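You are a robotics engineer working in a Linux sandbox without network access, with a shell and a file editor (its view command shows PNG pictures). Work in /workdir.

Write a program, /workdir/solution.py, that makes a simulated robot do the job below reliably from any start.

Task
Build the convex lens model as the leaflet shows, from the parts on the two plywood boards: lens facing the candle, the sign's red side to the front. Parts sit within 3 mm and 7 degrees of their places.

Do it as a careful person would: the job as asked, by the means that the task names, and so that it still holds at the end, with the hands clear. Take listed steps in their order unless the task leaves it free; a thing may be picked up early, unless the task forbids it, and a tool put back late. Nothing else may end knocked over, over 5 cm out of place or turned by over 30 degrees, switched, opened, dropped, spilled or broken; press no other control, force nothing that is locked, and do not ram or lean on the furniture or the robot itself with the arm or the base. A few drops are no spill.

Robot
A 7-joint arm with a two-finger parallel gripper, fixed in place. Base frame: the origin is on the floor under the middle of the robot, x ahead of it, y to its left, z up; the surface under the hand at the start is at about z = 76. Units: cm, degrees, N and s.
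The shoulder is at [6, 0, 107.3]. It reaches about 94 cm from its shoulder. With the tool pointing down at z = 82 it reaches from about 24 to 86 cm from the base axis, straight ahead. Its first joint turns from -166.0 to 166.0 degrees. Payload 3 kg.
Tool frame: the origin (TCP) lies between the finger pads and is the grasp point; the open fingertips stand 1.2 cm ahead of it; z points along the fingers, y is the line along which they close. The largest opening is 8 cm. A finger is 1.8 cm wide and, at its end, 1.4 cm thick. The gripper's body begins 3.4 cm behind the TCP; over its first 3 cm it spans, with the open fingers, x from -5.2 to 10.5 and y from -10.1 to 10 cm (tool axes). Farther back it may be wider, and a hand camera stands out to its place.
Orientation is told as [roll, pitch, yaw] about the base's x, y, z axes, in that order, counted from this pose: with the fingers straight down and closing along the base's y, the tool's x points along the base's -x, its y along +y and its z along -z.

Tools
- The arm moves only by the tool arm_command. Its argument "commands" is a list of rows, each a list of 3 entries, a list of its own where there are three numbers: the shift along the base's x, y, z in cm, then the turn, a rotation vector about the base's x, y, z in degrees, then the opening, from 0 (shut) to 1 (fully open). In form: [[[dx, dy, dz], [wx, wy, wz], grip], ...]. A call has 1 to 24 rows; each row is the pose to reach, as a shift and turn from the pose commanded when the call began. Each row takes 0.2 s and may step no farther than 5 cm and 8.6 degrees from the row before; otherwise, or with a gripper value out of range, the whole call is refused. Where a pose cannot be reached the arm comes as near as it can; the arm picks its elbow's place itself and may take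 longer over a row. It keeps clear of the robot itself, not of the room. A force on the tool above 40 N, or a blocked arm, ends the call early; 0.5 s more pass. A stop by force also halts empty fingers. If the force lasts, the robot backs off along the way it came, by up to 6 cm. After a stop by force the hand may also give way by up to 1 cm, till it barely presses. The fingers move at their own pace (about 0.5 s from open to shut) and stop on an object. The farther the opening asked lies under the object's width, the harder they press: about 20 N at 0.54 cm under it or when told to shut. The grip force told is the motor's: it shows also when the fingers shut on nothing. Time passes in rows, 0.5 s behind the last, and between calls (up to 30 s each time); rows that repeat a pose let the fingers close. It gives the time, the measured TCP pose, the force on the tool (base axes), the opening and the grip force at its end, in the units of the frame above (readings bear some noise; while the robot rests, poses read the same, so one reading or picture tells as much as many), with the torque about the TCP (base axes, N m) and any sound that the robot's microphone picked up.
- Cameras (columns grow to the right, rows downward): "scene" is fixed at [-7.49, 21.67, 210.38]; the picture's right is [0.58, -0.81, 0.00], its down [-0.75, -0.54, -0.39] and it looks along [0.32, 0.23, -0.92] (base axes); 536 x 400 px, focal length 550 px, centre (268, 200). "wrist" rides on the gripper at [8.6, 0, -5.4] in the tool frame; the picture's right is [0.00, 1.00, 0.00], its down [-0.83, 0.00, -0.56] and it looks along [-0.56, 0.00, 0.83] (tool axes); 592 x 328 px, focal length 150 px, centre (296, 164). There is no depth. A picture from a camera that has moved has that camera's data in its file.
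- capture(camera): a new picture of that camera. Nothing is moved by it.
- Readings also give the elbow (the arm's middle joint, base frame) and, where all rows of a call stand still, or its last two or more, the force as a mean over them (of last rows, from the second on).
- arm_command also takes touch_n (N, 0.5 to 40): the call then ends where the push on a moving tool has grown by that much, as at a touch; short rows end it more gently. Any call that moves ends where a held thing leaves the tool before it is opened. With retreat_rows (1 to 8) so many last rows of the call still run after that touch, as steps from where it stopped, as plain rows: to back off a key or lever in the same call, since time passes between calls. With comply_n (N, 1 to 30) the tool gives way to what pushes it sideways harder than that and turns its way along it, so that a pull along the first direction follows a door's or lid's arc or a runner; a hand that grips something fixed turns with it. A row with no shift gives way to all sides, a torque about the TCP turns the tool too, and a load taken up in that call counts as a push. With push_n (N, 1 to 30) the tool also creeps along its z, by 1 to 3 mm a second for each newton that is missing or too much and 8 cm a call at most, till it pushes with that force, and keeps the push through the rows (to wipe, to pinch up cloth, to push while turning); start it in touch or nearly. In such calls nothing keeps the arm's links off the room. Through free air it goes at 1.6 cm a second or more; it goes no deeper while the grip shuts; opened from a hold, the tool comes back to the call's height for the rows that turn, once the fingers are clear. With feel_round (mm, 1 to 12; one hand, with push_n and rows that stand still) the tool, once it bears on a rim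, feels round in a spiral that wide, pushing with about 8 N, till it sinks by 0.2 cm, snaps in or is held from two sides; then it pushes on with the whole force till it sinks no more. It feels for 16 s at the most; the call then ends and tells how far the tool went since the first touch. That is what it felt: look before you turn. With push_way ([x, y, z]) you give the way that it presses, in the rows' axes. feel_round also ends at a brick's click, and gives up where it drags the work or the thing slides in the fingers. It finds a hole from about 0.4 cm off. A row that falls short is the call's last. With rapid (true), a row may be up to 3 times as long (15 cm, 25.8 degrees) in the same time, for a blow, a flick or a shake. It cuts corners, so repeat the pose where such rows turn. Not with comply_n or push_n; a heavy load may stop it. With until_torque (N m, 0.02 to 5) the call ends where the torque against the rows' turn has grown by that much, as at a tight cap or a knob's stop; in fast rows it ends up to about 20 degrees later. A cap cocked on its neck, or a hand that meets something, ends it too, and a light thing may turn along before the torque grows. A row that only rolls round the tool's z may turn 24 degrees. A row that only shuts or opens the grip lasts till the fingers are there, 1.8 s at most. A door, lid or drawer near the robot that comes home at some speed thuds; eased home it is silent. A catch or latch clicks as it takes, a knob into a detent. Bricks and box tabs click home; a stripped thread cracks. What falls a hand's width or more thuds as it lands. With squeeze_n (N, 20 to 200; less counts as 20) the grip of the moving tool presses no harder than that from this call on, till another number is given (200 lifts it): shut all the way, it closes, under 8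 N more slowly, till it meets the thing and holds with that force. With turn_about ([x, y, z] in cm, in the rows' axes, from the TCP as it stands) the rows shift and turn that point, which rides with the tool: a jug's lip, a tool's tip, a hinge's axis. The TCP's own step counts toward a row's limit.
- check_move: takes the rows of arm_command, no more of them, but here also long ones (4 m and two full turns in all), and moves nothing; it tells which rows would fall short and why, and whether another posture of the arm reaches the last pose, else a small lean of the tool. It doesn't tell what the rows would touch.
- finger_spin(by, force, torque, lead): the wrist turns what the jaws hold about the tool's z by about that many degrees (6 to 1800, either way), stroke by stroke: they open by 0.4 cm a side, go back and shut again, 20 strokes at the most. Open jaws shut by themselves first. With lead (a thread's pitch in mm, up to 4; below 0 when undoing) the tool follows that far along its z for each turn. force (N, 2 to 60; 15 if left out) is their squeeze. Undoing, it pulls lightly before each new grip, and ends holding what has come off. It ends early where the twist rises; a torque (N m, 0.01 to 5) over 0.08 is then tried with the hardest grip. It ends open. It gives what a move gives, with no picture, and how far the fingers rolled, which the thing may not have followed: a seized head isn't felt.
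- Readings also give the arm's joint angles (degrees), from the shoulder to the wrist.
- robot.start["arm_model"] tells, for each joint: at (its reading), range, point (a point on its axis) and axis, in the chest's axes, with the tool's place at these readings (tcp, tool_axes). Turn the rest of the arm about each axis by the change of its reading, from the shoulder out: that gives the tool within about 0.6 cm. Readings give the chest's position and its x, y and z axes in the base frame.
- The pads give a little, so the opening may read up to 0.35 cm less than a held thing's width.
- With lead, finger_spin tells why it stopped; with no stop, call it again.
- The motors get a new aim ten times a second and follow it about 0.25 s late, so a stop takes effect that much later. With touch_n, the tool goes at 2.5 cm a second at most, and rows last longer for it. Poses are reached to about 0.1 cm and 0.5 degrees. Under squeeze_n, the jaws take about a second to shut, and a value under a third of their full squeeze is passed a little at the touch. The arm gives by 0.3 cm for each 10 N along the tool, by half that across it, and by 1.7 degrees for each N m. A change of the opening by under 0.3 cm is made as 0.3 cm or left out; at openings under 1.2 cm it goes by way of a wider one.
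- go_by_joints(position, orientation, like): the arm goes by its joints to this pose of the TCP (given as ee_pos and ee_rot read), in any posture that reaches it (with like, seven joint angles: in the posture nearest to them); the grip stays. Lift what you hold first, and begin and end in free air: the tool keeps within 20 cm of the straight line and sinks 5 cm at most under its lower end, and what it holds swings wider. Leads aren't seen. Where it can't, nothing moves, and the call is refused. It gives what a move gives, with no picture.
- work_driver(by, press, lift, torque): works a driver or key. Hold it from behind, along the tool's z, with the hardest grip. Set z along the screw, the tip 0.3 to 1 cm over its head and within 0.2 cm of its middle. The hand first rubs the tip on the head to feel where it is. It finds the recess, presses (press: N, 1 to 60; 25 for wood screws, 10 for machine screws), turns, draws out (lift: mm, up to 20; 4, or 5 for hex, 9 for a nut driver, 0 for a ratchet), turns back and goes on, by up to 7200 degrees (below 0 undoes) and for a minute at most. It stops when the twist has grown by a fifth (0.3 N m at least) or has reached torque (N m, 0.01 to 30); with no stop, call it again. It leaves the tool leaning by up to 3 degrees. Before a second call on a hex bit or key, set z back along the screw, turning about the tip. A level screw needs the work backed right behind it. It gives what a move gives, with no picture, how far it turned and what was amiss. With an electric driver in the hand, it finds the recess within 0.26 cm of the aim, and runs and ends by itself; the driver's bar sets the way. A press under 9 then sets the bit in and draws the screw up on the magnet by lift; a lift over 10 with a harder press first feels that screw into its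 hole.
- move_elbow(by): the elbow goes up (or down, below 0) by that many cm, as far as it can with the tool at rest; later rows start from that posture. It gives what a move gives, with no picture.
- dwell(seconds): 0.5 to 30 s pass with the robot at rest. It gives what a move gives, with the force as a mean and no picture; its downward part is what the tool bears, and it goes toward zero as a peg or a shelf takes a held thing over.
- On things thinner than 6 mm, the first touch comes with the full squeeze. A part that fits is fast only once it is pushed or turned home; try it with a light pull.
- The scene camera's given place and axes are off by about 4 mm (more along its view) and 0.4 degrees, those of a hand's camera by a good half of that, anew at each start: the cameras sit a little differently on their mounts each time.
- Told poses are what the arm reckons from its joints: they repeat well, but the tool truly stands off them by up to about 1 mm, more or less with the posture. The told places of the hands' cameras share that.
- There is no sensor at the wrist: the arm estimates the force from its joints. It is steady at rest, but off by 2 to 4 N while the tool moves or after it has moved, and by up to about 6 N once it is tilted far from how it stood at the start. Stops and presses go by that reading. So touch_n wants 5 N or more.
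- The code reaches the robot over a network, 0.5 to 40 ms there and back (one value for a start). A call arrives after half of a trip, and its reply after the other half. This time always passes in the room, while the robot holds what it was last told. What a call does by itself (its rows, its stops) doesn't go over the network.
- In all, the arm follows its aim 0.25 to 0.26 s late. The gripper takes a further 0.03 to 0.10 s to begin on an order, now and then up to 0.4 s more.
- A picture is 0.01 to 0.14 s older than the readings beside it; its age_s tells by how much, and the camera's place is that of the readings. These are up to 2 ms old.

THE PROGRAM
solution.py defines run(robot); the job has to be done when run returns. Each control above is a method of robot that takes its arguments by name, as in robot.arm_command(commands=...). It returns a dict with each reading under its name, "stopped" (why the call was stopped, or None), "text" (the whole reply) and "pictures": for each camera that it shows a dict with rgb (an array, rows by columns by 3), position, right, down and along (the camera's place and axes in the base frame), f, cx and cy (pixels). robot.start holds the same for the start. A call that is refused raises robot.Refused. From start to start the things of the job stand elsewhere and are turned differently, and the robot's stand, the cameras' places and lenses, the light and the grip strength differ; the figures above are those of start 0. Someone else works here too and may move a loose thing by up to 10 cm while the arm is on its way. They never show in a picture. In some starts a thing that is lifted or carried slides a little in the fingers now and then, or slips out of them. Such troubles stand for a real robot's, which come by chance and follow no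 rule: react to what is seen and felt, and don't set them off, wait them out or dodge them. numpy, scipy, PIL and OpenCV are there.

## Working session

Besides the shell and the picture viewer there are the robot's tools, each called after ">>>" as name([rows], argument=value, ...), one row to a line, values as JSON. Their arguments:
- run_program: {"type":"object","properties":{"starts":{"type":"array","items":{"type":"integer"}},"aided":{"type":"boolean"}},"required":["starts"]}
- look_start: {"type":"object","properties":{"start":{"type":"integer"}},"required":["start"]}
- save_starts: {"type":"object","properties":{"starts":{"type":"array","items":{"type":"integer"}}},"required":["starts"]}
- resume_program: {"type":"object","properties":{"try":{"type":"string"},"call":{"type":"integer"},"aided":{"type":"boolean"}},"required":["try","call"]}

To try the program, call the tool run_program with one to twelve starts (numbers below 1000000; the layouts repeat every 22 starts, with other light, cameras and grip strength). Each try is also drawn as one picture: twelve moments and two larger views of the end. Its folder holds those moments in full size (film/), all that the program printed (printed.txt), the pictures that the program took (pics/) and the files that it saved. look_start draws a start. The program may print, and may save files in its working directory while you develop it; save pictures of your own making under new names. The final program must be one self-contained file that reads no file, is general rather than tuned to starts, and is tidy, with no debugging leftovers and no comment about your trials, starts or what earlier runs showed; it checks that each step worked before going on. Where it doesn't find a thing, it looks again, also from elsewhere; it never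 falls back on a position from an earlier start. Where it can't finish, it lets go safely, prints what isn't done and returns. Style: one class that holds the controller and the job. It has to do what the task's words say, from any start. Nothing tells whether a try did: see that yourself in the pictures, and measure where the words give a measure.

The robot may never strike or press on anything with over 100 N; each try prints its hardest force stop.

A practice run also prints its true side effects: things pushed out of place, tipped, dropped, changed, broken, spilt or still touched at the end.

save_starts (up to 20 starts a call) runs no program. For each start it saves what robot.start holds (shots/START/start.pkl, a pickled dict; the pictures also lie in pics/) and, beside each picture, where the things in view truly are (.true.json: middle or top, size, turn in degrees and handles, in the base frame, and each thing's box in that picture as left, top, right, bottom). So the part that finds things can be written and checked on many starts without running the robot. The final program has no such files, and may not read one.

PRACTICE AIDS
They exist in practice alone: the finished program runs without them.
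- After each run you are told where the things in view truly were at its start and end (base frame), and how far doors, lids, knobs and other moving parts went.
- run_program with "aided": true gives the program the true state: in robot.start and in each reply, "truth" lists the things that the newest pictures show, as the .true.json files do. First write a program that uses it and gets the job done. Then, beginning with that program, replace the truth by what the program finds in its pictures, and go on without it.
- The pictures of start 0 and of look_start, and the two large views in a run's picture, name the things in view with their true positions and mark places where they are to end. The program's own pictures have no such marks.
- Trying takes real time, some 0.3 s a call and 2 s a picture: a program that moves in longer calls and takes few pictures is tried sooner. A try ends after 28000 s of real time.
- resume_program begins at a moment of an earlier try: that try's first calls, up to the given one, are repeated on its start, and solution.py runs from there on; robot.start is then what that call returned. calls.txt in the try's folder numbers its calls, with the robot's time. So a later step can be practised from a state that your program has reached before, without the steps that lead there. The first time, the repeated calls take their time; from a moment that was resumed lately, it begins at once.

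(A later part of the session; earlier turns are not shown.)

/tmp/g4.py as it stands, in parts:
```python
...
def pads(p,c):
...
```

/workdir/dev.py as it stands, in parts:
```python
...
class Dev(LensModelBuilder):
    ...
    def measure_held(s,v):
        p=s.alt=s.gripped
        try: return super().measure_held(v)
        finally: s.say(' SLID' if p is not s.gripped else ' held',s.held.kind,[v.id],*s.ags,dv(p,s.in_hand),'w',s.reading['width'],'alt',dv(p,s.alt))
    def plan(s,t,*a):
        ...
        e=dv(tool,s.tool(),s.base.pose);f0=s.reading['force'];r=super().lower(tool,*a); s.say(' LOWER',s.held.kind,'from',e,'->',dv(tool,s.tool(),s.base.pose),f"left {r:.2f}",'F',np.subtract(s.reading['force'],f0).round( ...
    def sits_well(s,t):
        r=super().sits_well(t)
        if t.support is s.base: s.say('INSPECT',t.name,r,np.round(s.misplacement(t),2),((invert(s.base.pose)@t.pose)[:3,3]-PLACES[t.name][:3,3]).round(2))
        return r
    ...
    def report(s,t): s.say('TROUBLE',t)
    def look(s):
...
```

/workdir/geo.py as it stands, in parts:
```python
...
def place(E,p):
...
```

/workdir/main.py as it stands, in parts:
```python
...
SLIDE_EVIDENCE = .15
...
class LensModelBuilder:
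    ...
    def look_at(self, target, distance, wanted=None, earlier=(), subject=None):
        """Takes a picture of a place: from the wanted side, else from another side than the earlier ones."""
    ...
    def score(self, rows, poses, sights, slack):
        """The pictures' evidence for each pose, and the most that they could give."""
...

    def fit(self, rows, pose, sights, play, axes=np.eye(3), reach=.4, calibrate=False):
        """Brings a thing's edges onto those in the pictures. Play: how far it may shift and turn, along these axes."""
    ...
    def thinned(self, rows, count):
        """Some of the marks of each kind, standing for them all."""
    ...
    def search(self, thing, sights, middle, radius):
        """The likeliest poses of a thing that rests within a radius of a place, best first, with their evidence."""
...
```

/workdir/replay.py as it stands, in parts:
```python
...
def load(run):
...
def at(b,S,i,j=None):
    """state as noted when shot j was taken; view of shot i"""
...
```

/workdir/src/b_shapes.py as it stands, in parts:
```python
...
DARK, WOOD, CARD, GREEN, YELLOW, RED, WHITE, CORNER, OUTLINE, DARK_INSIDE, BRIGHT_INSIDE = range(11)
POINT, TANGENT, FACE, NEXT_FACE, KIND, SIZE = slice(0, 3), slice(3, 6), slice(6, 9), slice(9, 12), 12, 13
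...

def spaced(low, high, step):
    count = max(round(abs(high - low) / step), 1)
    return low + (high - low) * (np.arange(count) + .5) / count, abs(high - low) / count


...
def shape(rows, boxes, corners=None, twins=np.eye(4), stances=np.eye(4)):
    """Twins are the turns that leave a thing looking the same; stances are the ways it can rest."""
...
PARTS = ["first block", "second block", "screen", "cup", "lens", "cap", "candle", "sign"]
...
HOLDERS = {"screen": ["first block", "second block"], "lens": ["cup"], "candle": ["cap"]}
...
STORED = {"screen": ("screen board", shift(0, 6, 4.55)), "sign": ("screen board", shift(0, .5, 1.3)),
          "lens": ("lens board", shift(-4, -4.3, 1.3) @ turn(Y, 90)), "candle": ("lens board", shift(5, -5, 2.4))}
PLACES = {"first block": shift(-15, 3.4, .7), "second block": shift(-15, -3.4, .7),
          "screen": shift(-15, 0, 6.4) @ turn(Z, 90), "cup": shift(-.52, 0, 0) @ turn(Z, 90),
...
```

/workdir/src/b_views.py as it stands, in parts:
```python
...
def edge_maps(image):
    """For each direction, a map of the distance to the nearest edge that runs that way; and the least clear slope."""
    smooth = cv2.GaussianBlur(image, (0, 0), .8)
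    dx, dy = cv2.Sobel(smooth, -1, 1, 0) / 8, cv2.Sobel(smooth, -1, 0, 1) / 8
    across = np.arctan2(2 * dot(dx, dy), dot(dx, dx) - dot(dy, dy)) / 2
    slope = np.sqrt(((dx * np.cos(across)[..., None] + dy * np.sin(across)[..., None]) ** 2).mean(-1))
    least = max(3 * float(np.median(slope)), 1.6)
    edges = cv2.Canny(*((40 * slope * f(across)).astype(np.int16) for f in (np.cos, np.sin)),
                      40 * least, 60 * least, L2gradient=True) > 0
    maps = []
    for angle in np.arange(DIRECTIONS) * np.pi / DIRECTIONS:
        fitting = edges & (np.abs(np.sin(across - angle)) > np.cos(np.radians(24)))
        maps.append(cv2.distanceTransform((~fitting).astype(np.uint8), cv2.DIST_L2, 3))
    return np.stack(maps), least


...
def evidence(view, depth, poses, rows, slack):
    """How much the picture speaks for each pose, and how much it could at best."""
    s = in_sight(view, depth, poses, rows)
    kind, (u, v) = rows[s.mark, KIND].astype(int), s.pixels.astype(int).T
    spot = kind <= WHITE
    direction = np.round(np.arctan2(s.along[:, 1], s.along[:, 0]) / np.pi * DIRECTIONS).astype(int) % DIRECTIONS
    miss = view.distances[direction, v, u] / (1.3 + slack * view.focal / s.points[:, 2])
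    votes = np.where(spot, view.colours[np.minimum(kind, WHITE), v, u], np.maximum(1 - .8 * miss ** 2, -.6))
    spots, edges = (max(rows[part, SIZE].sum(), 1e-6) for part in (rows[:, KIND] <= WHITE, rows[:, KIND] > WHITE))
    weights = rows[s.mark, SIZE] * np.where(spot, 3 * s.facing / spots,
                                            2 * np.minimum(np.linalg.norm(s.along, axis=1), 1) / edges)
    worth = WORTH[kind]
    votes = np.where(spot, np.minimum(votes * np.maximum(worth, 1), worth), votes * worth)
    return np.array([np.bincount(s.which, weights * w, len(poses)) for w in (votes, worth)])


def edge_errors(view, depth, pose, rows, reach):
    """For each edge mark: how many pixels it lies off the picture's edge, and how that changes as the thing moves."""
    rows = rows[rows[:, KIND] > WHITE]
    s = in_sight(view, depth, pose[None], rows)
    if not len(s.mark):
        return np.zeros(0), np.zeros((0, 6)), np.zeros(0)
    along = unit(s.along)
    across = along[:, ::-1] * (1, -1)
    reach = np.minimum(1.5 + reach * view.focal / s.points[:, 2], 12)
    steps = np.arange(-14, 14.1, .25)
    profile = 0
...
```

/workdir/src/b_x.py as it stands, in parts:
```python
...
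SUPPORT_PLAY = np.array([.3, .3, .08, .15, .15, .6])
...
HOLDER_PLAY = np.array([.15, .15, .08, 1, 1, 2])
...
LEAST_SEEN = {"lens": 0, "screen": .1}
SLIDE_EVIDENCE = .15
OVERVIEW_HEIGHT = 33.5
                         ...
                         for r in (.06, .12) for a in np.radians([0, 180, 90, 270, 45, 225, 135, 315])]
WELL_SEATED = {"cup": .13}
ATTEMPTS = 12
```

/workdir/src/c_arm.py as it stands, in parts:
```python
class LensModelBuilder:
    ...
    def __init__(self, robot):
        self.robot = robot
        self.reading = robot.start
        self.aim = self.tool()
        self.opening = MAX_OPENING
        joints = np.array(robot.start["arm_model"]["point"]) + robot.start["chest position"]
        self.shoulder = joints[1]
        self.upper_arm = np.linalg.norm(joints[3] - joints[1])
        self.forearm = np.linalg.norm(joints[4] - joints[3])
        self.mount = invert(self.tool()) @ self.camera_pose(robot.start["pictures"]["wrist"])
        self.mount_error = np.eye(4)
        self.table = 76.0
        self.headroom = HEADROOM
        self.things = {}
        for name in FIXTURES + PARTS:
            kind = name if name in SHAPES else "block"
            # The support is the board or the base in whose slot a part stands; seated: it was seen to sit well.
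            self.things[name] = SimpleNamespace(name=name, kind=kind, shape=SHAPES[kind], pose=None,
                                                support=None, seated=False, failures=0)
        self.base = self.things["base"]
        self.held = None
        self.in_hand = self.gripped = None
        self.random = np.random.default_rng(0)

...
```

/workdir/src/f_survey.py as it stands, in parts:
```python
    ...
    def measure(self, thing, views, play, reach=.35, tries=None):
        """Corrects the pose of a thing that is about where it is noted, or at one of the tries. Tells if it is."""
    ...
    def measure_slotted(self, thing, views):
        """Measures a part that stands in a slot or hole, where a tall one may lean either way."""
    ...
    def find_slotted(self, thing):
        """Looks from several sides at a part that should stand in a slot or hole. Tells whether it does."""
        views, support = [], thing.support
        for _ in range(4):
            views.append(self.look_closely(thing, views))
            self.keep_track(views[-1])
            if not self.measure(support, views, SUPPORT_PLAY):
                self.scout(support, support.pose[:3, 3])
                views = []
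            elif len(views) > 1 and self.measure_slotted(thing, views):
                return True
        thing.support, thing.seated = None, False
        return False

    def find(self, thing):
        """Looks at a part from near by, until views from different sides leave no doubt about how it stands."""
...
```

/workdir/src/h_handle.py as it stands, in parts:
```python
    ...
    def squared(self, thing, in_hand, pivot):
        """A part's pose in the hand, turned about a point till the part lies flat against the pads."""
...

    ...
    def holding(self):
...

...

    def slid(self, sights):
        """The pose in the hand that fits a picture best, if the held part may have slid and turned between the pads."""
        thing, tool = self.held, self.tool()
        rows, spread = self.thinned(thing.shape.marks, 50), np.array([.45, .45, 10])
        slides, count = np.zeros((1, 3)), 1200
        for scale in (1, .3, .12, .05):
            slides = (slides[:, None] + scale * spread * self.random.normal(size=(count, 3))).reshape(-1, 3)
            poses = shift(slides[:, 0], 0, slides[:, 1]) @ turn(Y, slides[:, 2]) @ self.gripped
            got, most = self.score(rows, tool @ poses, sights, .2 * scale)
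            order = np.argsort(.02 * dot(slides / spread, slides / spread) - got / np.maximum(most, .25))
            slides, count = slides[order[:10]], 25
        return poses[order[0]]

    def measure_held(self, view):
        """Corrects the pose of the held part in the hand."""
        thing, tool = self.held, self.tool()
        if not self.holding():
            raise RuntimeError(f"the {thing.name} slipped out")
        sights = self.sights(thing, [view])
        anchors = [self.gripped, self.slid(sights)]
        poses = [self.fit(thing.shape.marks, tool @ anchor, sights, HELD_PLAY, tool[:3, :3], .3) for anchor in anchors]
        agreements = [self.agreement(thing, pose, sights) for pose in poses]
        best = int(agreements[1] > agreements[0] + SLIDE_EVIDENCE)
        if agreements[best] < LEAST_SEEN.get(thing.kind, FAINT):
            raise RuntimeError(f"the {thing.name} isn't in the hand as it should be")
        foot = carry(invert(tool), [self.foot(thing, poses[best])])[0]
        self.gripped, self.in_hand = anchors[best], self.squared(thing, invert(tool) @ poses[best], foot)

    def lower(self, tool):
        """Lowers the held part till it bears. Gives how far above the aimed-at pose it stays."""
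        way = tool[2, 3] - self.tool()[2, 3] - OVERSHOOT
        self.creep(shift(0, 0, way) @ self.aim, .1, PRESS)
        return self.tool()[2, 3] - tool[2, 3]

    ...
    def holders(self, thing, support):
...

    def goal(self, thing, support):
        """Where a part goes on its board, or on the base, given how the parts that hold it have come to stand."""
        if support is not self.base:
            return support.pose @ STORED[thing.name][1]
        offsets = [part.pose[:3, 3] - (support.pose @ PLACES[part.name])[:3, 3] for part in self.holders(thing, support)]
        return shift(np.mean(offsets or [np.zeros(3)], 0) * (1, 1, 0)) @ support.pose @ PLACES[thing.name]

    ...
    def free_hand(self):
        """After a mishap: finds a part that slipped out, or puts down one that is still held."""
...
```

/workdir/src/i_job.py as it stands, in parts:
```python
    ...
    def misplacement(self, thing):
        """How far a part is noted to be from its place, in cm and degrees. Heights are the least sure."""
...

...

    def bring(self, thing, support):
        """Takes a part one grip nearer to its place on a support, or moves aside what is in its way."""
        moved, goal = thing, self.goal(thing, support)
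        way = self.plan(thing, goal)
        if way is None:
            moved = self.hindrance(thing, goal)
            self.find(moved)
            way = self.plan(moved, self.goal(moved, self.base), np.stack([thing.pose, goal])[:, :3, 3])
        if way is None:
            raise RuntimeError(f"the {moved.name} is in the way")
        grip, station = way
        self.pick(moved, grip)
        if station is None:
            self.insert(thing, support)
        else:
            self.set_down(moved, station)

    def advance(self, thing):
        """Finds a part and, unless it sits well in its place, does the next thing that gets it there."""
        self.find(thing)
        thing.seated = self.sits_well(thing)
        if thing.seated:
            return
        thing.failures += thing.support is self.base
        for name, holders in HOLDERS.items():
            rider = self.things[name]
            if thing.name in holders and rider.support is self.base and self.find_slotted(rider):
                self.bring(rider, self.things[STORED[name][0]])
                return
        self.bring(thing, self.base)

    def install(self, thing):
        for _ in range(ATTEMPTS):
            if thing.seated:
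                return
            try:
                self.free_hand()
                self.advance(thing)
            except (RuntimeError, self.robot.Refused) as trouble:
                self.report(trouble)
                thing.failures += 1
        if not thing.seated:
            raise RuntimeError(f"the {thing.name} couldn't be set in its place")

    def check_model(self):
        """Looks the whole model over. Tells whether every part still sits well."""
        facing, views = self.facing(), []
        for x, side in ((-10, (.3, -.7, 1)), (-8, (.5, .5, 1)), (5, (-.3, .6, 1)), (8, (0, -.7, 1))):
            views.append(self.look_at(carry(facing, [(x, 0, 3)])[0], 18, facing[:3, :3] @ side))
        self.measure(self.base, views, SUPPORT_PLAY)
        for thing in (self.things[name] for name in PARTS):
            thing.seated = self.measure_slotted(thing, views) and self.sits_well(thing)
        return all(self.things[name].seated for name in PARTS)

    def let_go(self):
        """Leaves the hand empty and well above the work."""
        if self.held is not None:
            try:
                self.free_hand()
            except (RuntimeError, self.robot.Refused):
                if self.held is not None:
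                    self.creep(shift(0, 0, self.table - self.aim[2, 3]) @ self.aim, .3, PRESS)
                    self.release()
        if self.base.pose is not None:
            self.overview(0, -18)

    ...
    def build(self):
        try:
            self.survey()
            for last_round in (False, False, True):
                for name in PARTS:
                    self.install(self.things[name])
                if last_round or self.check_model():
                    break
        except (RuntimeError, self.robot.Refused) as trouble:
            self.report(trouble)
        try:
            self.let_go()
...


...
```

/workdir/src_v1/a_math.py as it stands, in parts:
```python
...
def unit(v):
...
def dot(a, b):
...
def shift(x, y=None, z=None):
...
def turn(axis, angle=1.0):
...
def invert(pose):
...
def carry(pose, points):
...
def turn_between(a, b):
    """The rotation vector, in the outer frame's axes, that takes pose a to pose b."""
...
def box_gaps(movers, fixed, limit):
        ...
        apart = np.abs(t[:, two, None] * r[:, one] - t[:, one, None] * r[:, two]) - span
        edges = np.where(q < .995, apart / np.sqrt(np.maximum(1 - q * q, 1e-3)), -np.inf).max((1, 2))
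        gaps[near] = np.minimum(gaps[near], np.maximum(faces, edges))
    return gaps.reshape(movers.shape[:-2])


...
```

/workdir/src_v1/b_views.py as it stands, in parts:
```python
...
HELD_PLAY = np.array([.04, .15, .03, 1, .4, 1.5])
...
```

View /workdir/v/a.png

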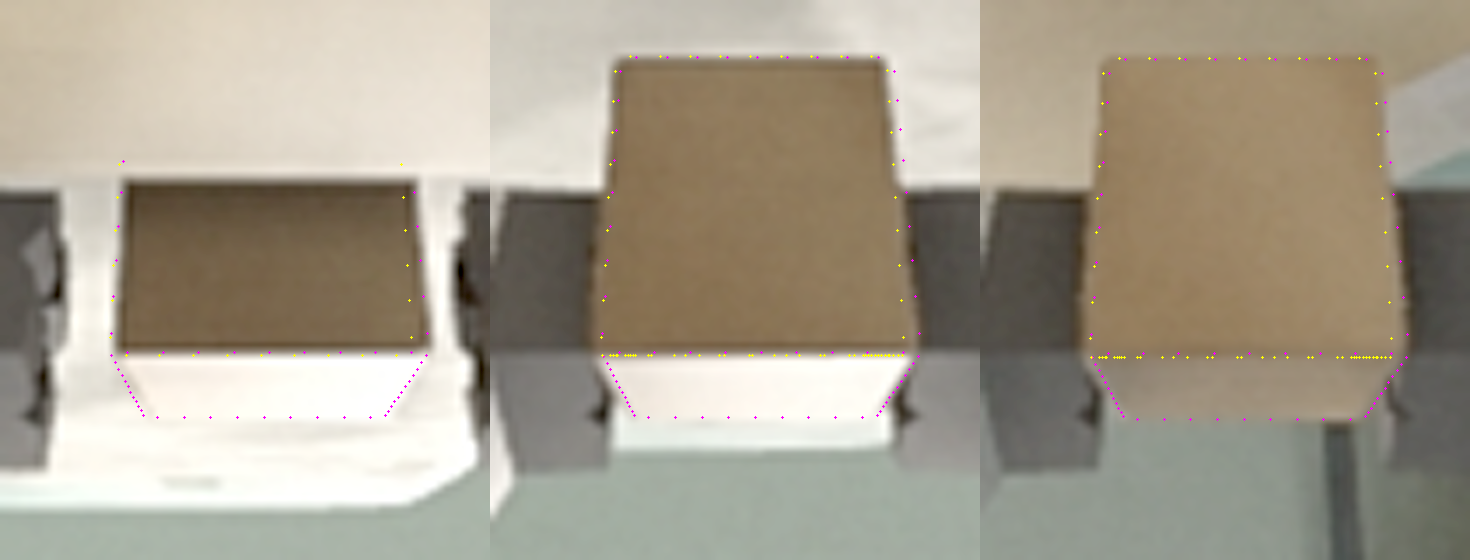

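```bash
cd /workdir; python - <<'E'
p='src/h_handle.py'; s=open(p).read()
i=s.index('    def slid(self'); j=s.index('    def lower(self')
s=s[:i]+'''    def slid(self, sights):
        """The pose in the hand that fits a picture best, if the held part may have slid and turned between the pads."""
        thing, tool = self.held, self.tool()
        along = unit((self.gripped[:3, 3] - self.mount[:3, 3]) * (1, 0, 1))
        ways = np.array([.45 * np.cross(Y, along), .2 * along])
        rows, slides, count = self.thinned(thing.shape.marks, 50), np.zeros((1, 3)), 1200
        for scale in (1, .3, .12, .05):
            slides = (slides[:, None] + scale * self.random.normal(size=(count, 3))).reshape(-1, 3)
            poses = shift(slides[:, :2] @ ways) @ turn(Y, 9 * slides[:, 2]) @ self.gripped
            got, most = self.score(rows if scale == 1 else edges(rows), tool @ poses, sights, .2 * scale)
            order = np.argsort(.015 * dot(slides, slides) - (got - .4 * most) / np.median(most))
            slides, count = slides[order[:20]], 20
        return poses[order[0]]

    def measure_held(self, view):
        """Corrects the pose of the held part in the hand."""
        thing, tool = self.held, self.tool()
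        if not self.holding():
            raise RuntimeError(f"the {thing.name} slipped out")
        sights, rows = self.sights(thing, [view]), thing.shape.marks
        anchors = [self.gripped, self.slid(sights)]
        poses = np.array([self.fit(rows, tool @ anchor, sights, HELD_PLAY, tool[:3, :3], .3) for anchor in anchors])
        got, most = self.score(edges(rows), poses, sights, .02)
        merits = self.merits = (got - .4 * most) / max(most.max(), .01)
        best = int(merits[1] > merits[0] + SLIDE_EVIDENCE)
        got, most = self.score(rows, poses[best, None], sights, .05)[:, 0]
        if most > .35 and got < .1 * most:
            raise RuntimeError(f"the {thing.name} isn't in the hand as it should be")
        foot = carry(invert(tool), [self.foot(thing, poses[best])])[0]
        self.gripped, self.in_hand = anchors[best], self.squared(thing, invert(tool) @ poses[best], foot)

'''+s[j:]
open(p,'w').write(s)
p='src/b_shapes.py'; s=open(p).read()
s=s.replace('''def spaced(''','''def edges(rows):
    return rows[rows[:, KIND] > WHITE]


def spaced(''')
open(p,'w').write(s)
p='src/b_views.py'; s=open(p).read()
s=s.replace('rows = rows[rows[:, KIND] > WHITE]','rows = edges(rows)').replace('''    edges = cv2.Canny''','''    lines = cv2.Canny''').replace('fitting = edges &','fitting = lines &').replace('''    spots, edges = (max''','''    spots, lines = (max''').replace('1) / edges)','1) / lines)')
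open(p,'w').write(s)
p='src/a_math.py'; s=open(p).read()
s=s.replace('edges = np.where(q','crossed = np.where(q').replace('np.maximum(faces, edges)','np.maximum(faces, crossed)')
open(p,'w').write(s)
E
./build.sh
cat > t10.py <<'E'
from replay import *
import collections
rng=np.random.default_rng(1)
R=collections.defaultdict(list); F=collections.defaultdict(list)
for run in sys.argv[1:]:
    b,S=load(run); anchor=None; n=0
    for i,s in enumerate(S):
        if not s['held']: anchor=None; continue
        if anchor is None: anchor=s['in_hand']; n=0
        n+=1
        if n>2: continue
        v=at(b,S,i); t=b.held
        if not b.holding(): continue
        b.gripped=anchor
        try: b.measure_held(v)
        except RuntimeError as e: print(run,i,e); continue
        F[t.kind].append(round(b.merits[1]-b.merits[0],2))
        if b.gripped is not anchor: print('false',run,i,t.kind,b.merits); continue
        ref=b.in_hand; foot=carry(invert(b.tool()@ref),[b.foot(t,b.tool()@ref)])
        for k in range(2):
            d=rng.uniform(-1,1,3)*(.5,.5,8)
            b.gripped=shift(d[0],0,d[1])@turn(Y,d[2])@anchor; g=b.gripped
            try: b.measure_held(v)
            except RuntimeError as e: R[t.kind].append((9,9,9,9,0)); continue
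            e=(carry(b.in_hand,foot)-carry(ref,foot))[0]; ray=unit(carry(ref,foot)[0]-b.mount[:3,3])
            R[t.kind].append((abs(e@np.cross(Y,ray))*10,abs(e@ray)*10,abs(turn_between(ref,b.in_hand)[1]),abs(e[1])*10,b.gripped is not g))
for k,r in R.items():
    r=np.array(r,float); print(k,len(r),'across/along/rot/y  med',np.median(r[:,:4],0),'p90',np.percentile(r[:,:4],90,0),'det',r[:,4].mean().round(2),'no-slide margins',sorted(F[k])[-4:])
E
time python t10.py 023_start2 023_start4 022_start0 022_start1
```

```text
false 023_start2 24 block [0.17 0.47]
false 023_start2 30 block [0.22 0.37]
false 023_start2 31 block [0.13 0.4 ]
false 023_start2 54 cup [0.06 0.27]
false 023_start2 55 cup [0.12 0.29]
false 023_start2 73 cap [0.12 0.31]
false 023_start2 117 cup [0.11 0.3 ]
false 023_start2 118 cup [0.14 0.3 ]
false 023_start2 127 lens [0.16 0.38]
false 023_start4 24 block [0.  0.5]
false 023_start4 25 block [0.08 0.28]
false 023_start4 49 cup [0.1  0.25]
false 022_start0 26 block [-0.03  0.15]
false 022_start0 32 block [0.12 0.45]
false 022_start0 81 cup [-0.08  0.15]
false 022_start0 82 cup [-0.12  0.21]
false 022_start1 24 block [0.13 0.34]
false 022_start1 99 cup [-0.17  0.09]
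false 022_start1 100 cup [-0.11  0.09]
block 48 across/along/rot/y  med [0.35 1.03 1.18 0.03] p90 [1.31 2.06 2.61 0.13] det 0.92 no-slide margins [np.float64(0.27), np.float64(0.3), np.float64(0.34), np.float64(0.5)]
screen 16 across/along/rot/y  med [5.51 2.92 2.94 0.06] p90 [10.05  5.06  6.59  0.28] det 0.12 no-slide margins [np.float64(0.01), np.float64(0.02), np.float64(0.07), np.float64(0.13)]
lens 34 across/along/rot/y  med [1.98 3.05 3.97 0.08] p90 [5.68 5.41 6.93 0.26] det 0.15 no-slide margins [np.float64(0.08), np.float64(0.08), np.float64(0.12), np.float64(0.22)]
cap 14 across/along/rot/y  med [0.42 2.26 1.31 0.05] p90 [0.61 3.5  2.46 0.1 ] det 0.93 no-slide margins [np.float64(0.1), np.float64(0.12), np.float64(0.13), np.float64(0.19)]
candle 16 across/along/rot/y  med [1.08 1.82 1.03 0.06] p90 [2.58 5.54 5.98 0.27] det 0.31 no-slide margins [np.float64(0.02), np.float64(0.05), np.float64(0.09), np.float64(0.1)]
sign 16 across/along/rot/y  med [2.96 3.21 3.48 0.08] p90 [5.28 6.23 6.51 0.18] det 0.12 no-slide margins [np.float64(0.02), np.float64(0.03), np.float64(0.04), np.float64(0.08)]
cup 2 across/along/rot/y  med [1.04 0.21 0.78 0.14] p90 [1.11 0.25 0.86 0.15] det 1.0 no-slide margins [np.float64(0.2), np.float64(0.24), np.float64(0.25), np.float64(0.33)]/workdir/main.py:1350: RuntimeWarning: divide by zero encountered in divide
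  order = np.argsort(.015 * dot(slides, slides) - (got - .4 * most) / np.median(most))
/workdir/main.py:1350: RuntimeWarning: invalid value encountered in divide
  order = np.argsort(.015 * dot(slides, slides) - (got - .4 * most) / np.median(most))

real	0m36.776s
user	0m54.901s
sys	0m0.547s
```

```bash
cd /workdir; python - <<'E'
p='src/h_handle.py'; s=open(p).read()
s=s.replace("(got - .4 * most) / np.median(most))","(got - .4 * most) / max(np.median(most), .1))")
s=s.replace('''            return support.pose @ STORED[thing.name][1]
''','''            return support.pose @ (ROOMY_SLOT if thing.name == "sign" else STORED[thing.name][1])
''')
open(p,'w').write(s)
p='src/b_shapes.py'; s=open(p).read()
s=s.replace('PLACES = {"first','ROOMY_SLOT = shift(0, 6, 1.3)\nPLACES = {"first')
open(p,'w').write(s)
p='src/b_x.py'; s=open(p).read()
s=s.replace('SLIDE_EVIDENCE = .15','SLIDE_EVIDENCE = 9')
i=s.index('NUDGES'); j=s.index('WELL_SEATED')
s=s[:i]+'''NUDGES = [(r * np.cos(a), r * np.sin(a)) for start in (0, 45) for reach in (0, .06, .12)
          for r, a in zip([reach] * (4 if reach else 2), np.radians(start + np.array([0, 180, 90, 270])))]
'''+s[j:]
s=s.replace('WELL_SEATED = {"cup": .13}\nATTEMPTS = 12','WELL_SEATED, WELL_CENTRED = .22, .14\nMOST_FAILURES, MOST_STEPS = 10, 90')
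open(p,'w').write(s)

p='src/f_survey.py'; s=open(p).read()
s=s.replace('''            elif len(views) > 1 and self.measure_slotted(thing, views):
                return True
''','''            elif len(views) > 1 and self.measure_slotted(thing, views):
                for holder in self.holders(thing, support):
                    self.measure(holder, views, HOLDER_PLAY)
                return True
''')
open(p,'w').write(s)

p='src/i_job.py'; s=open(p).read()
i=s.index('    def sits_well'); j=s.index('    def bring')
s=s[:i]+'''    def sits_well(self, thing, limit=WELL_SEATED):
        """Whether a part is noted to be in its place. The more often it was tried, the less is asked."""
        if thing.support is not self.base:
            return False
        distance, angle = self.misplacement(thing)
        return distance < min(limit + .02 * thing.failures, .29) and angle < min(5 + .5 * thing.failures, 6.8)

'''+s[j:]
i=s.index('    def advance'); j=s.index('    def let_go')
s=s[:i]+'''    def advance(self, thing):
        """Finds a part and, unless it sits well in its place, does the next thing that gets it there."""
        rider = next((self.things[name] for name in HOLDERS if thing.name in HOLDERS[name]), None)
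        ridden = rider is not None and rider.support is self.base
        self.find(thing)
        thing.seated = self.sits_well(thing, WELL_CENTRED if thing.kind == "cup" and not rider.seated else WELL_SEATED)
        if thing.seated:
            return
        thing.failures += thing.support is self.base
        for holder in self.holders(thing, thing.support):
            if not self.sits_well(holder, WELL_CENTRED + .04):
                holder.seated = False
                return
        if ridden and self.find_slotted(rider):
            self.bring(rider, self.things[STORED[rider.name][0]])
        else:
            self.bring(thing, self.base)

    def check_model(self):
        """Looks the whole model over, and marks the parts that need a closer look."""
        facing, views = self.facing(), []
        for x, side in ((-10, (.5, -.6, 1)), (-10, (.5, .6, 1)), (6, (-.3, .6, 1)), (6, (0, -.7, 1))):
            views.append(self.look_at(carry(facing, [(x, 0, 3)])[0], 17, facing[:3, :3] @ side))
        self.measure(self.base, views, SUPPORT_PLAY)
        for thing in (self.things[name] for name in PARTS):
            thing.seated = self.measure_slotted(thing, views) and self.sits_well(thing)
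        self.checked = True

    def assemble(self):
        """Works on the first part of the leaflet that isn't in its place, till all are and a last check agrees."""
        for _ in range(MOST_STEPS):
            thing = next((self.things[name] for name in PARTS if not self.things[name].seated), None)
            if thing is None and self.checked:
                return
            if thing is None:
                self.check_model()
                continue
            if thing.failures > MOST_FAILURES:
                raise RuntimeError(f"the {thing.name} couldn't be set in its place")
            try:
                self.free_hand()
                self.advance(thing)
            except (RuntimeError, self.robot.Refused) as trouble:
                self.report(trouble)
                thing.failures += 1

'''+s[j:]
s=s.replace('''            for last_round in (False, False, True):
                for name in PARTS:
                    self.install(self.things[name])
                if last_round or self.check_model():
                    break
''','''            self.assemble()
''')
s=s.replace('''        grip, station = way
        self.pick''','''        grip, station = way
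        self.checked = False
        self.pick''')
open(p,'w').write(s)
p='src/c_arm.py'; s=open(p).read()
s=s.replace("        self.random =","        self.checked = False\n        self.random =")
open(p,'w').write(s)
s=open('dev.py').read()
s=s.replace("def sits_well(s,t):\n        r=super().sits_well(t)","def sits_well(s,t,*a):\n        r=super().sits_well(t,*a)")
s=s.replace("[v.id],*s.ags,","[v.id],getattr(s,'merits',None),")
open('dev.py','w').write(s)
E
./build.sh; python -c "import dev"
cat > brief.sh <<'E'
#!/bin/bash
for d in $(ls -d runs/$1_* | sort -V); do echo "== $d $(grep -E 'felt' $d/log.txt | cut -d' ' -f2-) lowers $(grep -c LOWER $d/log.txt) stations $(grep -c 'station \[' $d/log.txt) $(grep END $d/log.txt)"; grep -E "TROUBLE|INSPECT .* False|NOT DONE|Error|PLAN.*none|SLID" $d/log.txt | cut -c1-120 | head -${2:-10}; python3 - $d <<'P'
import sys,re
import numpy as np
last=None
for l in open(sys.argv[1]+'/log.txt'):
    if 'PLAN' in l: last=None; name=l.split()[2]
    m=re.search(r'true in hand \[(.*?)\] noted \[(.*?)\]',l)
    if m:
        t,n=(np.array(g.split(),float) for g in m.groups())
        if last is None: last=n
        if np.linalg.norm(t-last)>.33: print('   in-hand change',l.split()[0],name,(t-last).round(2)); last=t
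P
done
E
```

```text
(no output)
```

>>> run_program(starts=[3,6,7,8,9,10], aided=true)

```text
start 3: the program ran to its end; ended at 719 s after 360 calls; force stops 0; side effects: none; picture: runs/024_start3/film.png
truly, at the start (base frame, cm): lens model base middle [35.0, 51.2, 77.8], turned -32.0 degrees; slotted block middle [1.1, 73.5, 79.2], turned -95.0 degrees; slotted block middle [10.9, 84.5, 79.2], turned 10.0 degrees; white screen board middle [16.8, 77.4, 82.1], turned -45.0 degrees; red title sign middle [13.0, 73.6, 78.9], turned -45.0 degrees; slit paper cup middle [59.8, 32.0, 81.4], turned 94.0 degrees; round glass lens middle [50.1, 24.8, 78.9], turned -122.0 degrees; green bottle cap middle [54.8, 13.9, 77.5], turned -25.0 degrees; yellow candle middle [57.4, 19.5, 80.0], turned 148.0 degrees; lens parts board middle [55.8, 26.4, 76.8], turned -32.0 degrees
truly, at the end (base frame, cm): lens model base middle [35.0, 51.2, 77.8], turned -32.0 degrees; slotted block middle [24.2, 62.1, 79.1], turned -33.0 degrees; slotted block middle [20.5, 56.4, 79.1], turned -33.0 degrees; white screen board middle [22.4, 59.3, 84.8], turned 57.0 degrees; red title sign middle [37.9, 43.5, 79.8], turned -32.0 degrees; slit paper cup middle [34.7, 51.5, 82.2], turned 57.0 degrees; round glass lens middle [34.6, 51.4, 86.7], turned 56.0 degrees; green bottle cap middle [46.9, 43.8, 78.7], turned 33.0 degrees; yellow candle middle [46.9, 43.8, 81.7], turned -133.0 degrees
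truly, parts that move: lighter trigger slides from 0 (shut) to 8 (open) mm: -0 at the start, -0 to -0 on the way, -0 at the end; matchbox tray slides from 0 (shut) to 98 (open) mm: 0 at the start, 0 to 0 on the way, 0 at the end
The model is built.

start 6: the program ran to its end; ended at 480 s after 259 calls; force stops 0; side effects: none; picture: runs/024_start6/film.png
truly, at the start (base frame, cm): lens model base middle [40.7, 49.6, 77.8], turned 161.0 degrees; slotted block middle [22.3, 69.8, 79.2], turned -108.0 degrees; slotted block middle [10.5, 70.8, 79.2], turned -20.0 degrees; white screen board middle [20.1, 80.7, 82.1], turned -45.0 degrees; red title sign middle [16.3, 77.0, 78.9], turned -45.0 degrees; slit paper cup middle [66.6, 34.5, 81.4], turned 40.0 degrees; round glass lens middle [59.8, 29.5, 78.9], turned -140.0 degrees; green bottle cap middle [61.7, 25.0, 78.5], turned 166.0 degrees; yellow candle middle [65.1, 22.2, 80.0], turned 130.0 degrees
truly, at the end (base frame, cm): lens model base middle [39.9, 48.3, 77.8], turned 156.0 degrees; slotted block middle [48.9, 47.5, 80.0], turned -180.0 degrees; slotted block middle [10.5, 70.8, 79.2], turned -20.0 degrees; white screen board middle [20.1, 80.7, 82.1], turned -45.0 degrees; red title sign middle [16.3, 77.0, 78.9], turned -45.0 degrees; slit paper cup middle [66.6, 34.5, 81.4], turned 40.0 degrees; round glass lens middle [59.8, 29.5, 78.9], turned -140.0 degrees; green bottle cap middle [61.7, 25.0, 78.5], turned 166.0 degrees; yellow candle middle [65.1, 22.2, 80.0], turned 130.0 degrees
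truly, parts that move: lighter trigger slides from 0 (shut) to 8 (open) mm: -0 at the start, -0 to -0 on the way, -0 at the end
Not in place: first block, second block, screen, cup, lens, cap, candle, sign

start 7: the program ran to its end; ended at 801 s after 435 calls; force stops 0; side effects: none; picture: runs/024_start7/film.png
truly, at the start (base frame, cm): lens model base middle [38.7, 55.1, 77.8], turned -57.0 degrees; slotted block middle [3.8, 79.2, 79.2], turned 23.0 degrees; slotted block middle [22.9, 76.4, 77.2], turned 9.0 degrees; white screen board middle [12.7, 77.4, 82.1], turned -40.0 degrees; red title sign middle [9.2, 73.4, 78.9], turned -40.0 degrees; slit paper cup middle [59.7, 32.7, 81.4], turned 10.0 degrees; round glass lens middle [50.8, 27.4, 78.9], turned -147.0 degrees; green bottle cap middle [59.8, 15.5, 77.6], turned 59.0 degrees; yellow candle middle [55.2, 19.4, 80.0], turned 123.0 degrees
truly, at the end (base frame, cm): lens model base middle [38.7, 55.1, 77.8], turned -57.0 degrees; slotted block middle [33.4, 69.5, 79.1], turned 124.0 degrees; slotted block middle [27.7, 65.8, 79.1], turned -56.0 degrees; white screen board middle [30.6, 67.6, 84.8], turned 33.0 degrees; red title sign middle [38.1, 46.8, 79.8], turned -57.0 degrees; slit paper cup middle [38.4, 55.4, 82.2], turned 33.0 degrees; round glass lens middle [38.5, 55.4, 86.7], turned -147.0 degrees; green bottle cap middle [46.4, 43.3, 78.7], turned 170.0 degrees; yellow candle middle [46.4, 43.3, 81.7], turned 151.0 degrees
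truly, parts that move: lighter trigger slides from 0 (shut) to 8 (open) mm: -0 at the start, -0 to -0 on the way, -0 at the end; matchbox tray slides from 0 (shut) to 98 (open) mm: 0 at the start, 0 to 0 on the way, 0 at the end
The model is built.

start 8: the program ran to its end; ended at 642 s after 324 calls; force stops 0; side effects: none; picture: runs/024_start8/film.png
truly, at the start (base frame, cm): lens model base middle [38.4, 48.2, 77.8], turned -34.0 degrees; slotted block middle [4.3, 64.0, 79.2], turned -44.0 degrees; slotted block middle [10.0, 52.3, 77.2], turned -110.0 degrees; white screen board middle [9.9, 69.7, 82.1], turned -44.0 degrees; red title sign middle [6.2, 65.9, 78.9], turned -44.0 degrees; slit paper cup middle [59.5, 27.1, 81.4], turned -10.0 degrees; round glass lens middle [51.4, 21.3, 78.9], turned -145.0 degrees; green bottle cap middle [61.0, 16.9, 78.5], turned 125.0 degrees; yellow candle middle [56.1, 13.5, 80.0], turned 125.0 degrees; screen parts board middle [5.9, 65.5, 76.8], turned -44.0 degrees
truly, at the end (base frame, cm): lens model base middle [38.4, 48.2, 77.8], turned -34.0 degrees; slotted block middle [24.1, 53.7, 79.1], turned -33.0 degrees; slotted block middle [27.8, 59.4, 79.1], turned 147.0 degrees; white screen board middle [26.0, 56.7, 84.8], turned -124.0 degrees; red title sign middle [41.0, 40.4, 79.8], turned -34.0 degrees; slit paper cup middle [38.1, 48.4, 82.2], turned -124.0 degrees; round glass lens middle [38.0, 48.3, 86.7], turned 55.0 degrees; green bottle cap middle [50.0, 40.3, 78.7], turned 114.0 degrees; yellow candle middle [49.9, 40.3, 81.7], turned -128.0 degrees
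truly, parts that move: lighter trigger slides from 0 (shut) to 8 (open) mm: -0 at the start, -0 to -0 on the way, -0 at the end; matchbox tray slides from 0 (shut) to 98 (open) mm: 0 at the start, 0 to 0 on the way, 0 at the end
The model is built.

start 9: the program ran to its end; ended at 753 s after 385 calls; force stops 0; side effects: none; picture: runs/024_start9/film.png
truly, at the start (base frame, cm): lens model base middle [42.3, 53.5, 77.8], turned -46.0 degrees; slotted block middle [13.4, 82.4, 79.2], turned -73.0 degrees; slotted block middle [17.4, 67.3, 79.2], turned -41.0 degrees; white screen board middle [24.0, 82.2, 82.1], turned -53.0 degrees; red title sign middle [19.7, 79.0, 78.9], turned -53.0 degrees; slit paper cup middle [74.3, 27.0, 81.4], turned -80.0 degrees; round glass lens middle [58.8, 28.8, 78.9], turned -132.0 degrees; green bottle cap middle [55.4, 30.8, 78.5], turned 65.0 degrees; yellow candle middle [65.1, 22.3, 80.0], turned 138.0 degrees; lens parts board middle [64.7, 29.4, 76.8], turned -42.0 degrees
truly, at the end (base frame, cm): lens model base middle [42.3, 53.5, 77.8], turned -46.0 degrees; slotted block middle [29.4, 61.9, 79.1], turned -47.0 degrees; slotted block middle [34.3, 66.6, 79.1], turned -47.0 degrees; white screen board middle [31.8, 64.2, 84.8], turned -137.0 degrees; red title sign middle [43.2, 45.3, 79.8], turned -46.0 degrees; slit paper cup middle [42.0, 53.9, 82.2], turned -136.0 degrees; round glass lens middle [42.0, 53.8, 86.7], turned 48.0 degrees; green bottle cap middle [52.0, 43.4, 78.7], turned 99.0 degrees; yellow candle middle [51.9, 43.4, 81.7], turned -170.0 degrees
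truly, parts that move: lighter trigger slides from 0 (shut) to 8 (open) mm: -0 at the start, -0 to -0 on the way, -0 at the end
The model is built.

start 10: the program ran to its end; ended at 339 s after 157 calls; force stops 0; side effects: none; picture: runs/024_start10/film.png
truly, at the start (base frame, cm): lens model base middle [43.2, 65.0, 77.8], turned -47.0 degrees; slotted block middle [6.4, 76.4, 79.2], turned -173.0 degrees; slotted block middle [11.3, 69.3, 77.2], turned 57.0 degrees; white screen board middle [17.7, 86.3, 82.1], turned -37.0 degrees; red title sign middle [14.5, 82.0, 78.9], turned -37.0 degrees; slit paper cup middle [59.8, 41.3, 81.4], turned 64.0 degrees; round glass lens middle [52.7, 32.8, 78.9], turned -130.0 degrees; green bottle cap middle [70.3, 38.6, 77.5], turned 142.0 degrees; yellow candle middle [59.3, 26.5, 80.0], turned 140.0 degrees; lens parts board middle [58.6, 33.6, 76.8], turned -40.0 degrees
truly, at the end (base frame, cm): lens model base middle [43.2, 65.0, 77.8], turned -47.0 degrees; slotted block middle [30.4, 73.6, 79.1], turned 133.0 degrees; slotted block middle [35.4, 78.3, 79.1], turned -46.0 degrees; white screen board middle [17.7, 86.3, 82.1], turned -37.0 degrees; red title sign middle [14.5, 82.0, 78.9], turned -37.0 degrees; slit paper cup middle [59.8, 41.3, 81.4], turned 64.0 degrees; round glass lens middle [52.7, 32.8, 78.9], turned -130.0 degrees; green bottle cap middle [70.3, 38.6, 77.5], turned 142.0 degrees; yellow candle middle [59.3, 26.5, 80.0], turned 140.0 degrees
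truly, parts that move: lighter trigger slides from 0 (shut) to 8 (open) mm: -0 at the start, -0 to -0 on the way, -0 at the end
Not in place: screen, cup, lens, cap, candle, sign
```

```bash
cd /workdir; ./brief.sh 024 8; sed -n 1,30p runs/024_start6/log.txt | cut -c1-150
```

```text
== runs/024_start3 felt 78.42 seen 78.24 lowers 12 stations 2 719 END cpu 112 shots 112
308 INSPECT screen False [0.26 0.75] [-0.18 -0.06  0.26]
== runs/024_start6 felt 78.43 seen 78.34 lowers 21 stations 1 480 END cpu 105 shots 70
164 TROUBLE the arm stopped on its way: stopped in row 10: the held thing left the tool; the commanded pose is now the m
249 TROUBLE the arm stopped on its way: stopped in row 24: the held thing left the tool; the commanded pose is now the m
441 TROUBLE the first block doesn't go into its place
445 TROUBLE the first block isn't in the hand as it should be
448 TROUBLE the first block isn't in the hand as it should be
451 TROUBLE the first block isn't in the hand as it should be
454 TROUBLE the first block isn't in the hand as it should be
457 TROUBLE the first block isn't in the hand as it should be
   in-hand change 292 first [-0.37  0.03  1.49]
== runs/024_start7 felt 78.45 seen 78.55 lowers 31 stations 1 801 END cpu 112 shots 123
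385 TROUBLE the second block doesn't go into its place
== runs/024_start8 felt 78.39 seen 78.41 lowers 10 stations 1 642 END cpu 97 shots 101
372 INSPECT cup False [0.16 0.78] [0.11 0.12 0.08]
== runs/024_start9 felt 78.3 seen 78.27 lowers 16 stations 2 753 END cpu 116 shots 118
300 INSPECT screen False [0.31 0.96] [-0.05  0.06  0.38]
404 PLAN lens none
== runs/024_start10 felt 78.38 seen 78.46 lowers 3 stations 1 338 END cpu 79 shots 58
267 PLAN screen none
267 PLAN screen none
267 PLAN screen none
267 TROUBLE no grip takes the screen to its place
273 PLAN screen none
273 PLAN screen none
273 PLAN screen none
273 TROUBLE no grip takes the screen to its place
0  locate base [0] 50 [41.04 49.57 78.38] h162.5 t0.0 ['1.17/2.34', '0.91/2.35']
11  locate base [1, 2] 12 [40.97 49.64 78.33] h161.5 t0.1 ['3.10/5.28', '1.76/5.29']
11  locate screen board [1, 2] 52 [16.12 76.54 77.59] h-44.7 t0.0 ['1.93/3.77', '0.93/3.67']
11  locate lens board [1, 2] 52 [66.14 29.31 77.67] h-50.1 t0.1 ['1.41/3.10', '0.67/3.15']
11  locate leaflet [1, 2] 52 None []
25  locate leaflet [2, 3] 52 None []
32  locate leaflet [3, 4] 52 None []
42  locate leaflet [4, 5] 52 None []
75    STOP stopped in row 18: touch;'s line, as far alon [1.3, 1.0, 2.9] None w 1.5
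77 felt 78.43 seen 78.34
77 calib d[ 0.5  0.4 -0.9]mm r[-0.   0.1  0. ] [40.82 49.65 78.43] h161.2 t0.1 0.77
87  measure lens board [10, 11] True 0.49 d[2.3 2.2 0.9]mm r[ 0.  -0.   0.4]
87  measure lens [10, 11] True 0.79 d[ 0.2 -0.4  0.5]mm r[-0.1 -0.1 -0.6]
87  measure candle [10, 11] True 0.59 d[ 0.1  0.1 -0.1]mm r[ 0.2 -0.4 -0.1]
87  locate cup [10, 11] 21 [66.74 34.41 77.75] h39.7 t0.0 ['0.90/1.34', '0.11/0.49']
87  locate cap [10, 11] 21 [61.89 24.89 78.62] h-15.8 t0.0 ['1.50/2.25', '0.03/0.22']
112  measure screen board [12, 13] True 0.71 d[ 0.2 -1.5 -0.2]mm r[-0.   0.   0.2]
112  measure screen [12, 13] True 0.71 d[1.4 1.4 0.6]mm r[-1.7  0.7 -0.2]
112  measure sign [12, 13] True 0.57 d[ 1.1 -0.4  0.6]mm r[ 0.3  0.1 -0. ]
112  locate first block [12, 13] 21 [22.48 69.92 79.33] h72.5 t0.0 ['1.96/3.63', '1.40/3.13']
112  locate second block [12, 13] 21 [10.65 70.9  79.26] h160.0 t0.0 ['1.40/3.13', '1.00/2.36']
129  locate first block [14] 12 [22.49 69.88 79.23] h71.4 t0.0 ['0.82/1.27', '0.64/1.15']
140  measure screen [14, 15] True 0.73 d[-0.8 -1.   0. ]mm r[-0.2  0.1  0.9]
140  locate first block [14, 15] 2.5 [22.44 69.82 79.32] h71.5 t0.0 ['1.79/2.96', '1.22/2.25']
140 PLAN first block [22.44 69.82 79.32] h71.5 t0.0 tool tilt 0.0 grip [0.  0.  1.1] station None
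149  measure first block [16] True 0.80 d[-0.  -0.7  0.1]mm r[ 0.   0.  -0.1]
154  measure first block [16, 17] True 0.73 d[-0.1 -0.7  0. ]mm r[ 0.  0. -0.]
161    true in hand [0.2  0.04 1.18] noted [0.03 0.   1.06]
161  held block [18] [0.4 0.4] d[ 0.  -0.7 -0. ]mm r[ 0.   0.1 -0. ] w 2.38 alt d[-0.   0.   0.1]mm r[-0.   1.1  0. ]
161  picked w 2.38 16.2
```

```bash
cd /workdir; sed -n 31,82p runs/024_start6/log.txt | sed -e 's/ alt d.*//' | cut -c1-150; grep -n -i "left the" runs/024_start6/calls.txt | head -3
```

```text
164    STOP stopped in row 10: the held thing left the to [1.8, 0.8, 1.2] None w 0.0
164 TROUBLE the arm stopped on its way: stopped in row 10: the held thing left the tool; the commanded pose is now the measured one
171  locate first block [19, 20] 28 [35.61 63.26 77.29] h-143.6 t90.0 ['1.49/2.91', '1.24/2.65']
183  locate first block [21] 12 [35.6  63.41 77.28] h-143.8 t90.0 ['0.82/1.16', '0.73/0.96']
189  locate first block [21, 22] 2.5 [35.67 63.36 77.38] h-144.2 t90.0 ['2.02/2.64', '1.62/2.43']
189 PLAN first block [35.67 63.36 77.38] h-144.2 t90.0 tool tilt 30.0 grip [0.  0.7 0.4] station [34.67 53.32 80.34] h-60.0 t20.0
196  measure first block [23] True 0.72 d[0.6 0.4 0. ]mm r[-0.  -0.  -0.4]
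200  measure first block [23, 24] True 0.75 d[ 0.5  0.2 -0. ]mm r[-0.   0.  -0.4]
206    true in hand [-0.12  0.03  1.04] noted [-0.03  0.    0.86]
206  held block [25] [0.25 0.24] d[-0.2 -1.  -0.2]mm r[-0. -0.  0.] w 2.38
206  picked w 2.38 15.8
212    true in hand [-0.09 -0.09  1.1 ] noted [-0.04 -0.1   0.85]
212  held block [26] [0.31 0.32] d[-0.4 -0.1 -0.3]mm r[-0.   0.1  0. ] w 2.38
216  LOWER block from d[-0.   0.  15.3]mm r[ 0.  0. -0.] -> d[ 0.1 -1.   0.4]mm r[ 0.1 -0.2  0. ] left 0.04 F [-0.1 -2.3  6.3]
225  locate first block [27] 12 [35.35 53.73 80.06] h120.3 t0.0 ['0.98/1.47', '0.77/1.12']
229  locate first block [27, 28] 2.5 [35.29 53.69 80.08] h119.3 t0.0 ['2.05/3.18', '1.34/2.47']
229 PLAN first block [35.29 53.69 80.08] h119.3 t0.0 tool tilt 0.0 grip [0.  0.  1.1] station None
233  measure first block [29] True 0.57 d[0.7 0.1 0.1]mm r[-0.   0.   0.6]
238  measure first block [29, 30] True 0.58 d[0.8 0.2 0.4]mm r[-0.  0.  1.]
244    true in hand [-0.   -0.07  1.15] noted [-0.04  0.    1.04]
244  held block [31] [0.11 0.25] d[-0.1 -0.6 -0.2]mm r[-0.   0.1 -0. ] w 2.38
244  picked w 2.38 16.6
249    STOP stopped in row 24: the held thing left the to [0.1, 0.3, 0.6] None w 0.59
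249 TROUBLE the arm stopped on its way: stopped in row 24: the held thing left the tool; the commanded pose is now the measured one
256  locate first block [32, 33] 28 [46.5  47.3  80.07] h35.4 t0.0 ['1.76/3.10', '1.31/2.31']
268  locate first block [34] 12 [46.51 47.36 80.09] h37.2 t0.0 ['1.03/1.67', '0.60/1.30']
272  locate screen board [35] 12 None []
272  locate first block [34, 35] 2.5 [46.49 47.35 80.11] h36.1 t0.0 ['2.06/3.26', '1.30/2.23']
272 PLAN first block [46.49 47.35 80.11] h36.1 t0.0 tool tilt 0.0 grip [0.  0.  0.8] station None
278  measure first block [36] True 0.75 d[-0.4 -0.2  0.1]mm r[0.  0.  0.5]
283  measure first block [36, 37] True 0.74 d[-0.4  0.2  0.4]mm r[0. 0. 1.]
289    true in hand [-0.    0.03  1.03] noted [0.   0.   0.83]
289  held block [38] [0.29 0.3 ] d[ 0.  -0.5 -0.1]mm r[ 0. -0.  0.] w 2.38
289  picked w 2.38 16.1
292    true in hand [-0.37  0.03  2.32] noted [ 0.01 -0.05  0.82]
292  held block [39] [-0.27  0.18] d[ 0.  -0.7 -0. ]mm r[ 0.  0. -0.] w 2.32
292  measure base [39] True 0.51 d[ 0.8 -0.6  0.6]mm r[-0.1 -0.   0.2]
294    STOP stopped in row 3: touch;'s line, as far along [0.3, 0.7, 2.8] None w 2.32
294    true in hand [-0.32  0.    2.35] noted [ 0.   -0.07  0.83]
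294  held block [40] [-0.32  0.15] d[ 0.1 -0.7  0. ]mm r[ 0. -0. -0.] w 2.32
294  measure base [40] True 0.57 d[-0.2  0.5  0.1]mm r[-0. -0.  0.]
295    STOP stopped in row 3: touch;'s line, as far along [0.7, 1.4, 1.2] None w 2.32
297    STOP stopped in row 5: touch;'s line, as far along [-0.3, 0.3, 3.7] None w 2.32
297  LOWER block from d[-0.8 -0.2 22.4]mm r[-0.3  0.2  0.3] -> d[-0.4  1.  22.1]mm r[0.2 0.  0.2] left 2.21 F [-1.  -1.1  2.5]
298    true in hand [-0.37  0.07  2.27] noted [ 0.01 -0.07  0.83]
298  held block [41] [-0.36  0.13] d[-0.1 -0.1 -0.1]mm r[-0. -0. -0.] w 2.32
298  measure base [41] True 0.51 d[ 0.1 -0.   0.1]mm r[-0. -0.  0.]
305    STOP stopped in row 10: touch;'s line, as far alon [1.2, 0.9, 2.2] None w 2.34
305  LOWER block from d[-0.1 -1.  12.5]mm r[-0.8  0.2  0.1] -> d[0.2 1.5 4.7]mm r[-0.2  0.3  0.1] left 0.47 F [-1.4 -4.  -6. ]
306    true in hand [-0.44  0.02  2.27] noted [-1.07 -0.02  1.81]
306  held block [42] [-0.34  0.16] d[ 0.1 -0.4  0.1]mm r[-0. -0.  0.] w 2.34
306  measure base [42] True 0.49 d[ 0.4  2.2 -0.2]mm r[ 0.  -0.  -0.4]
```

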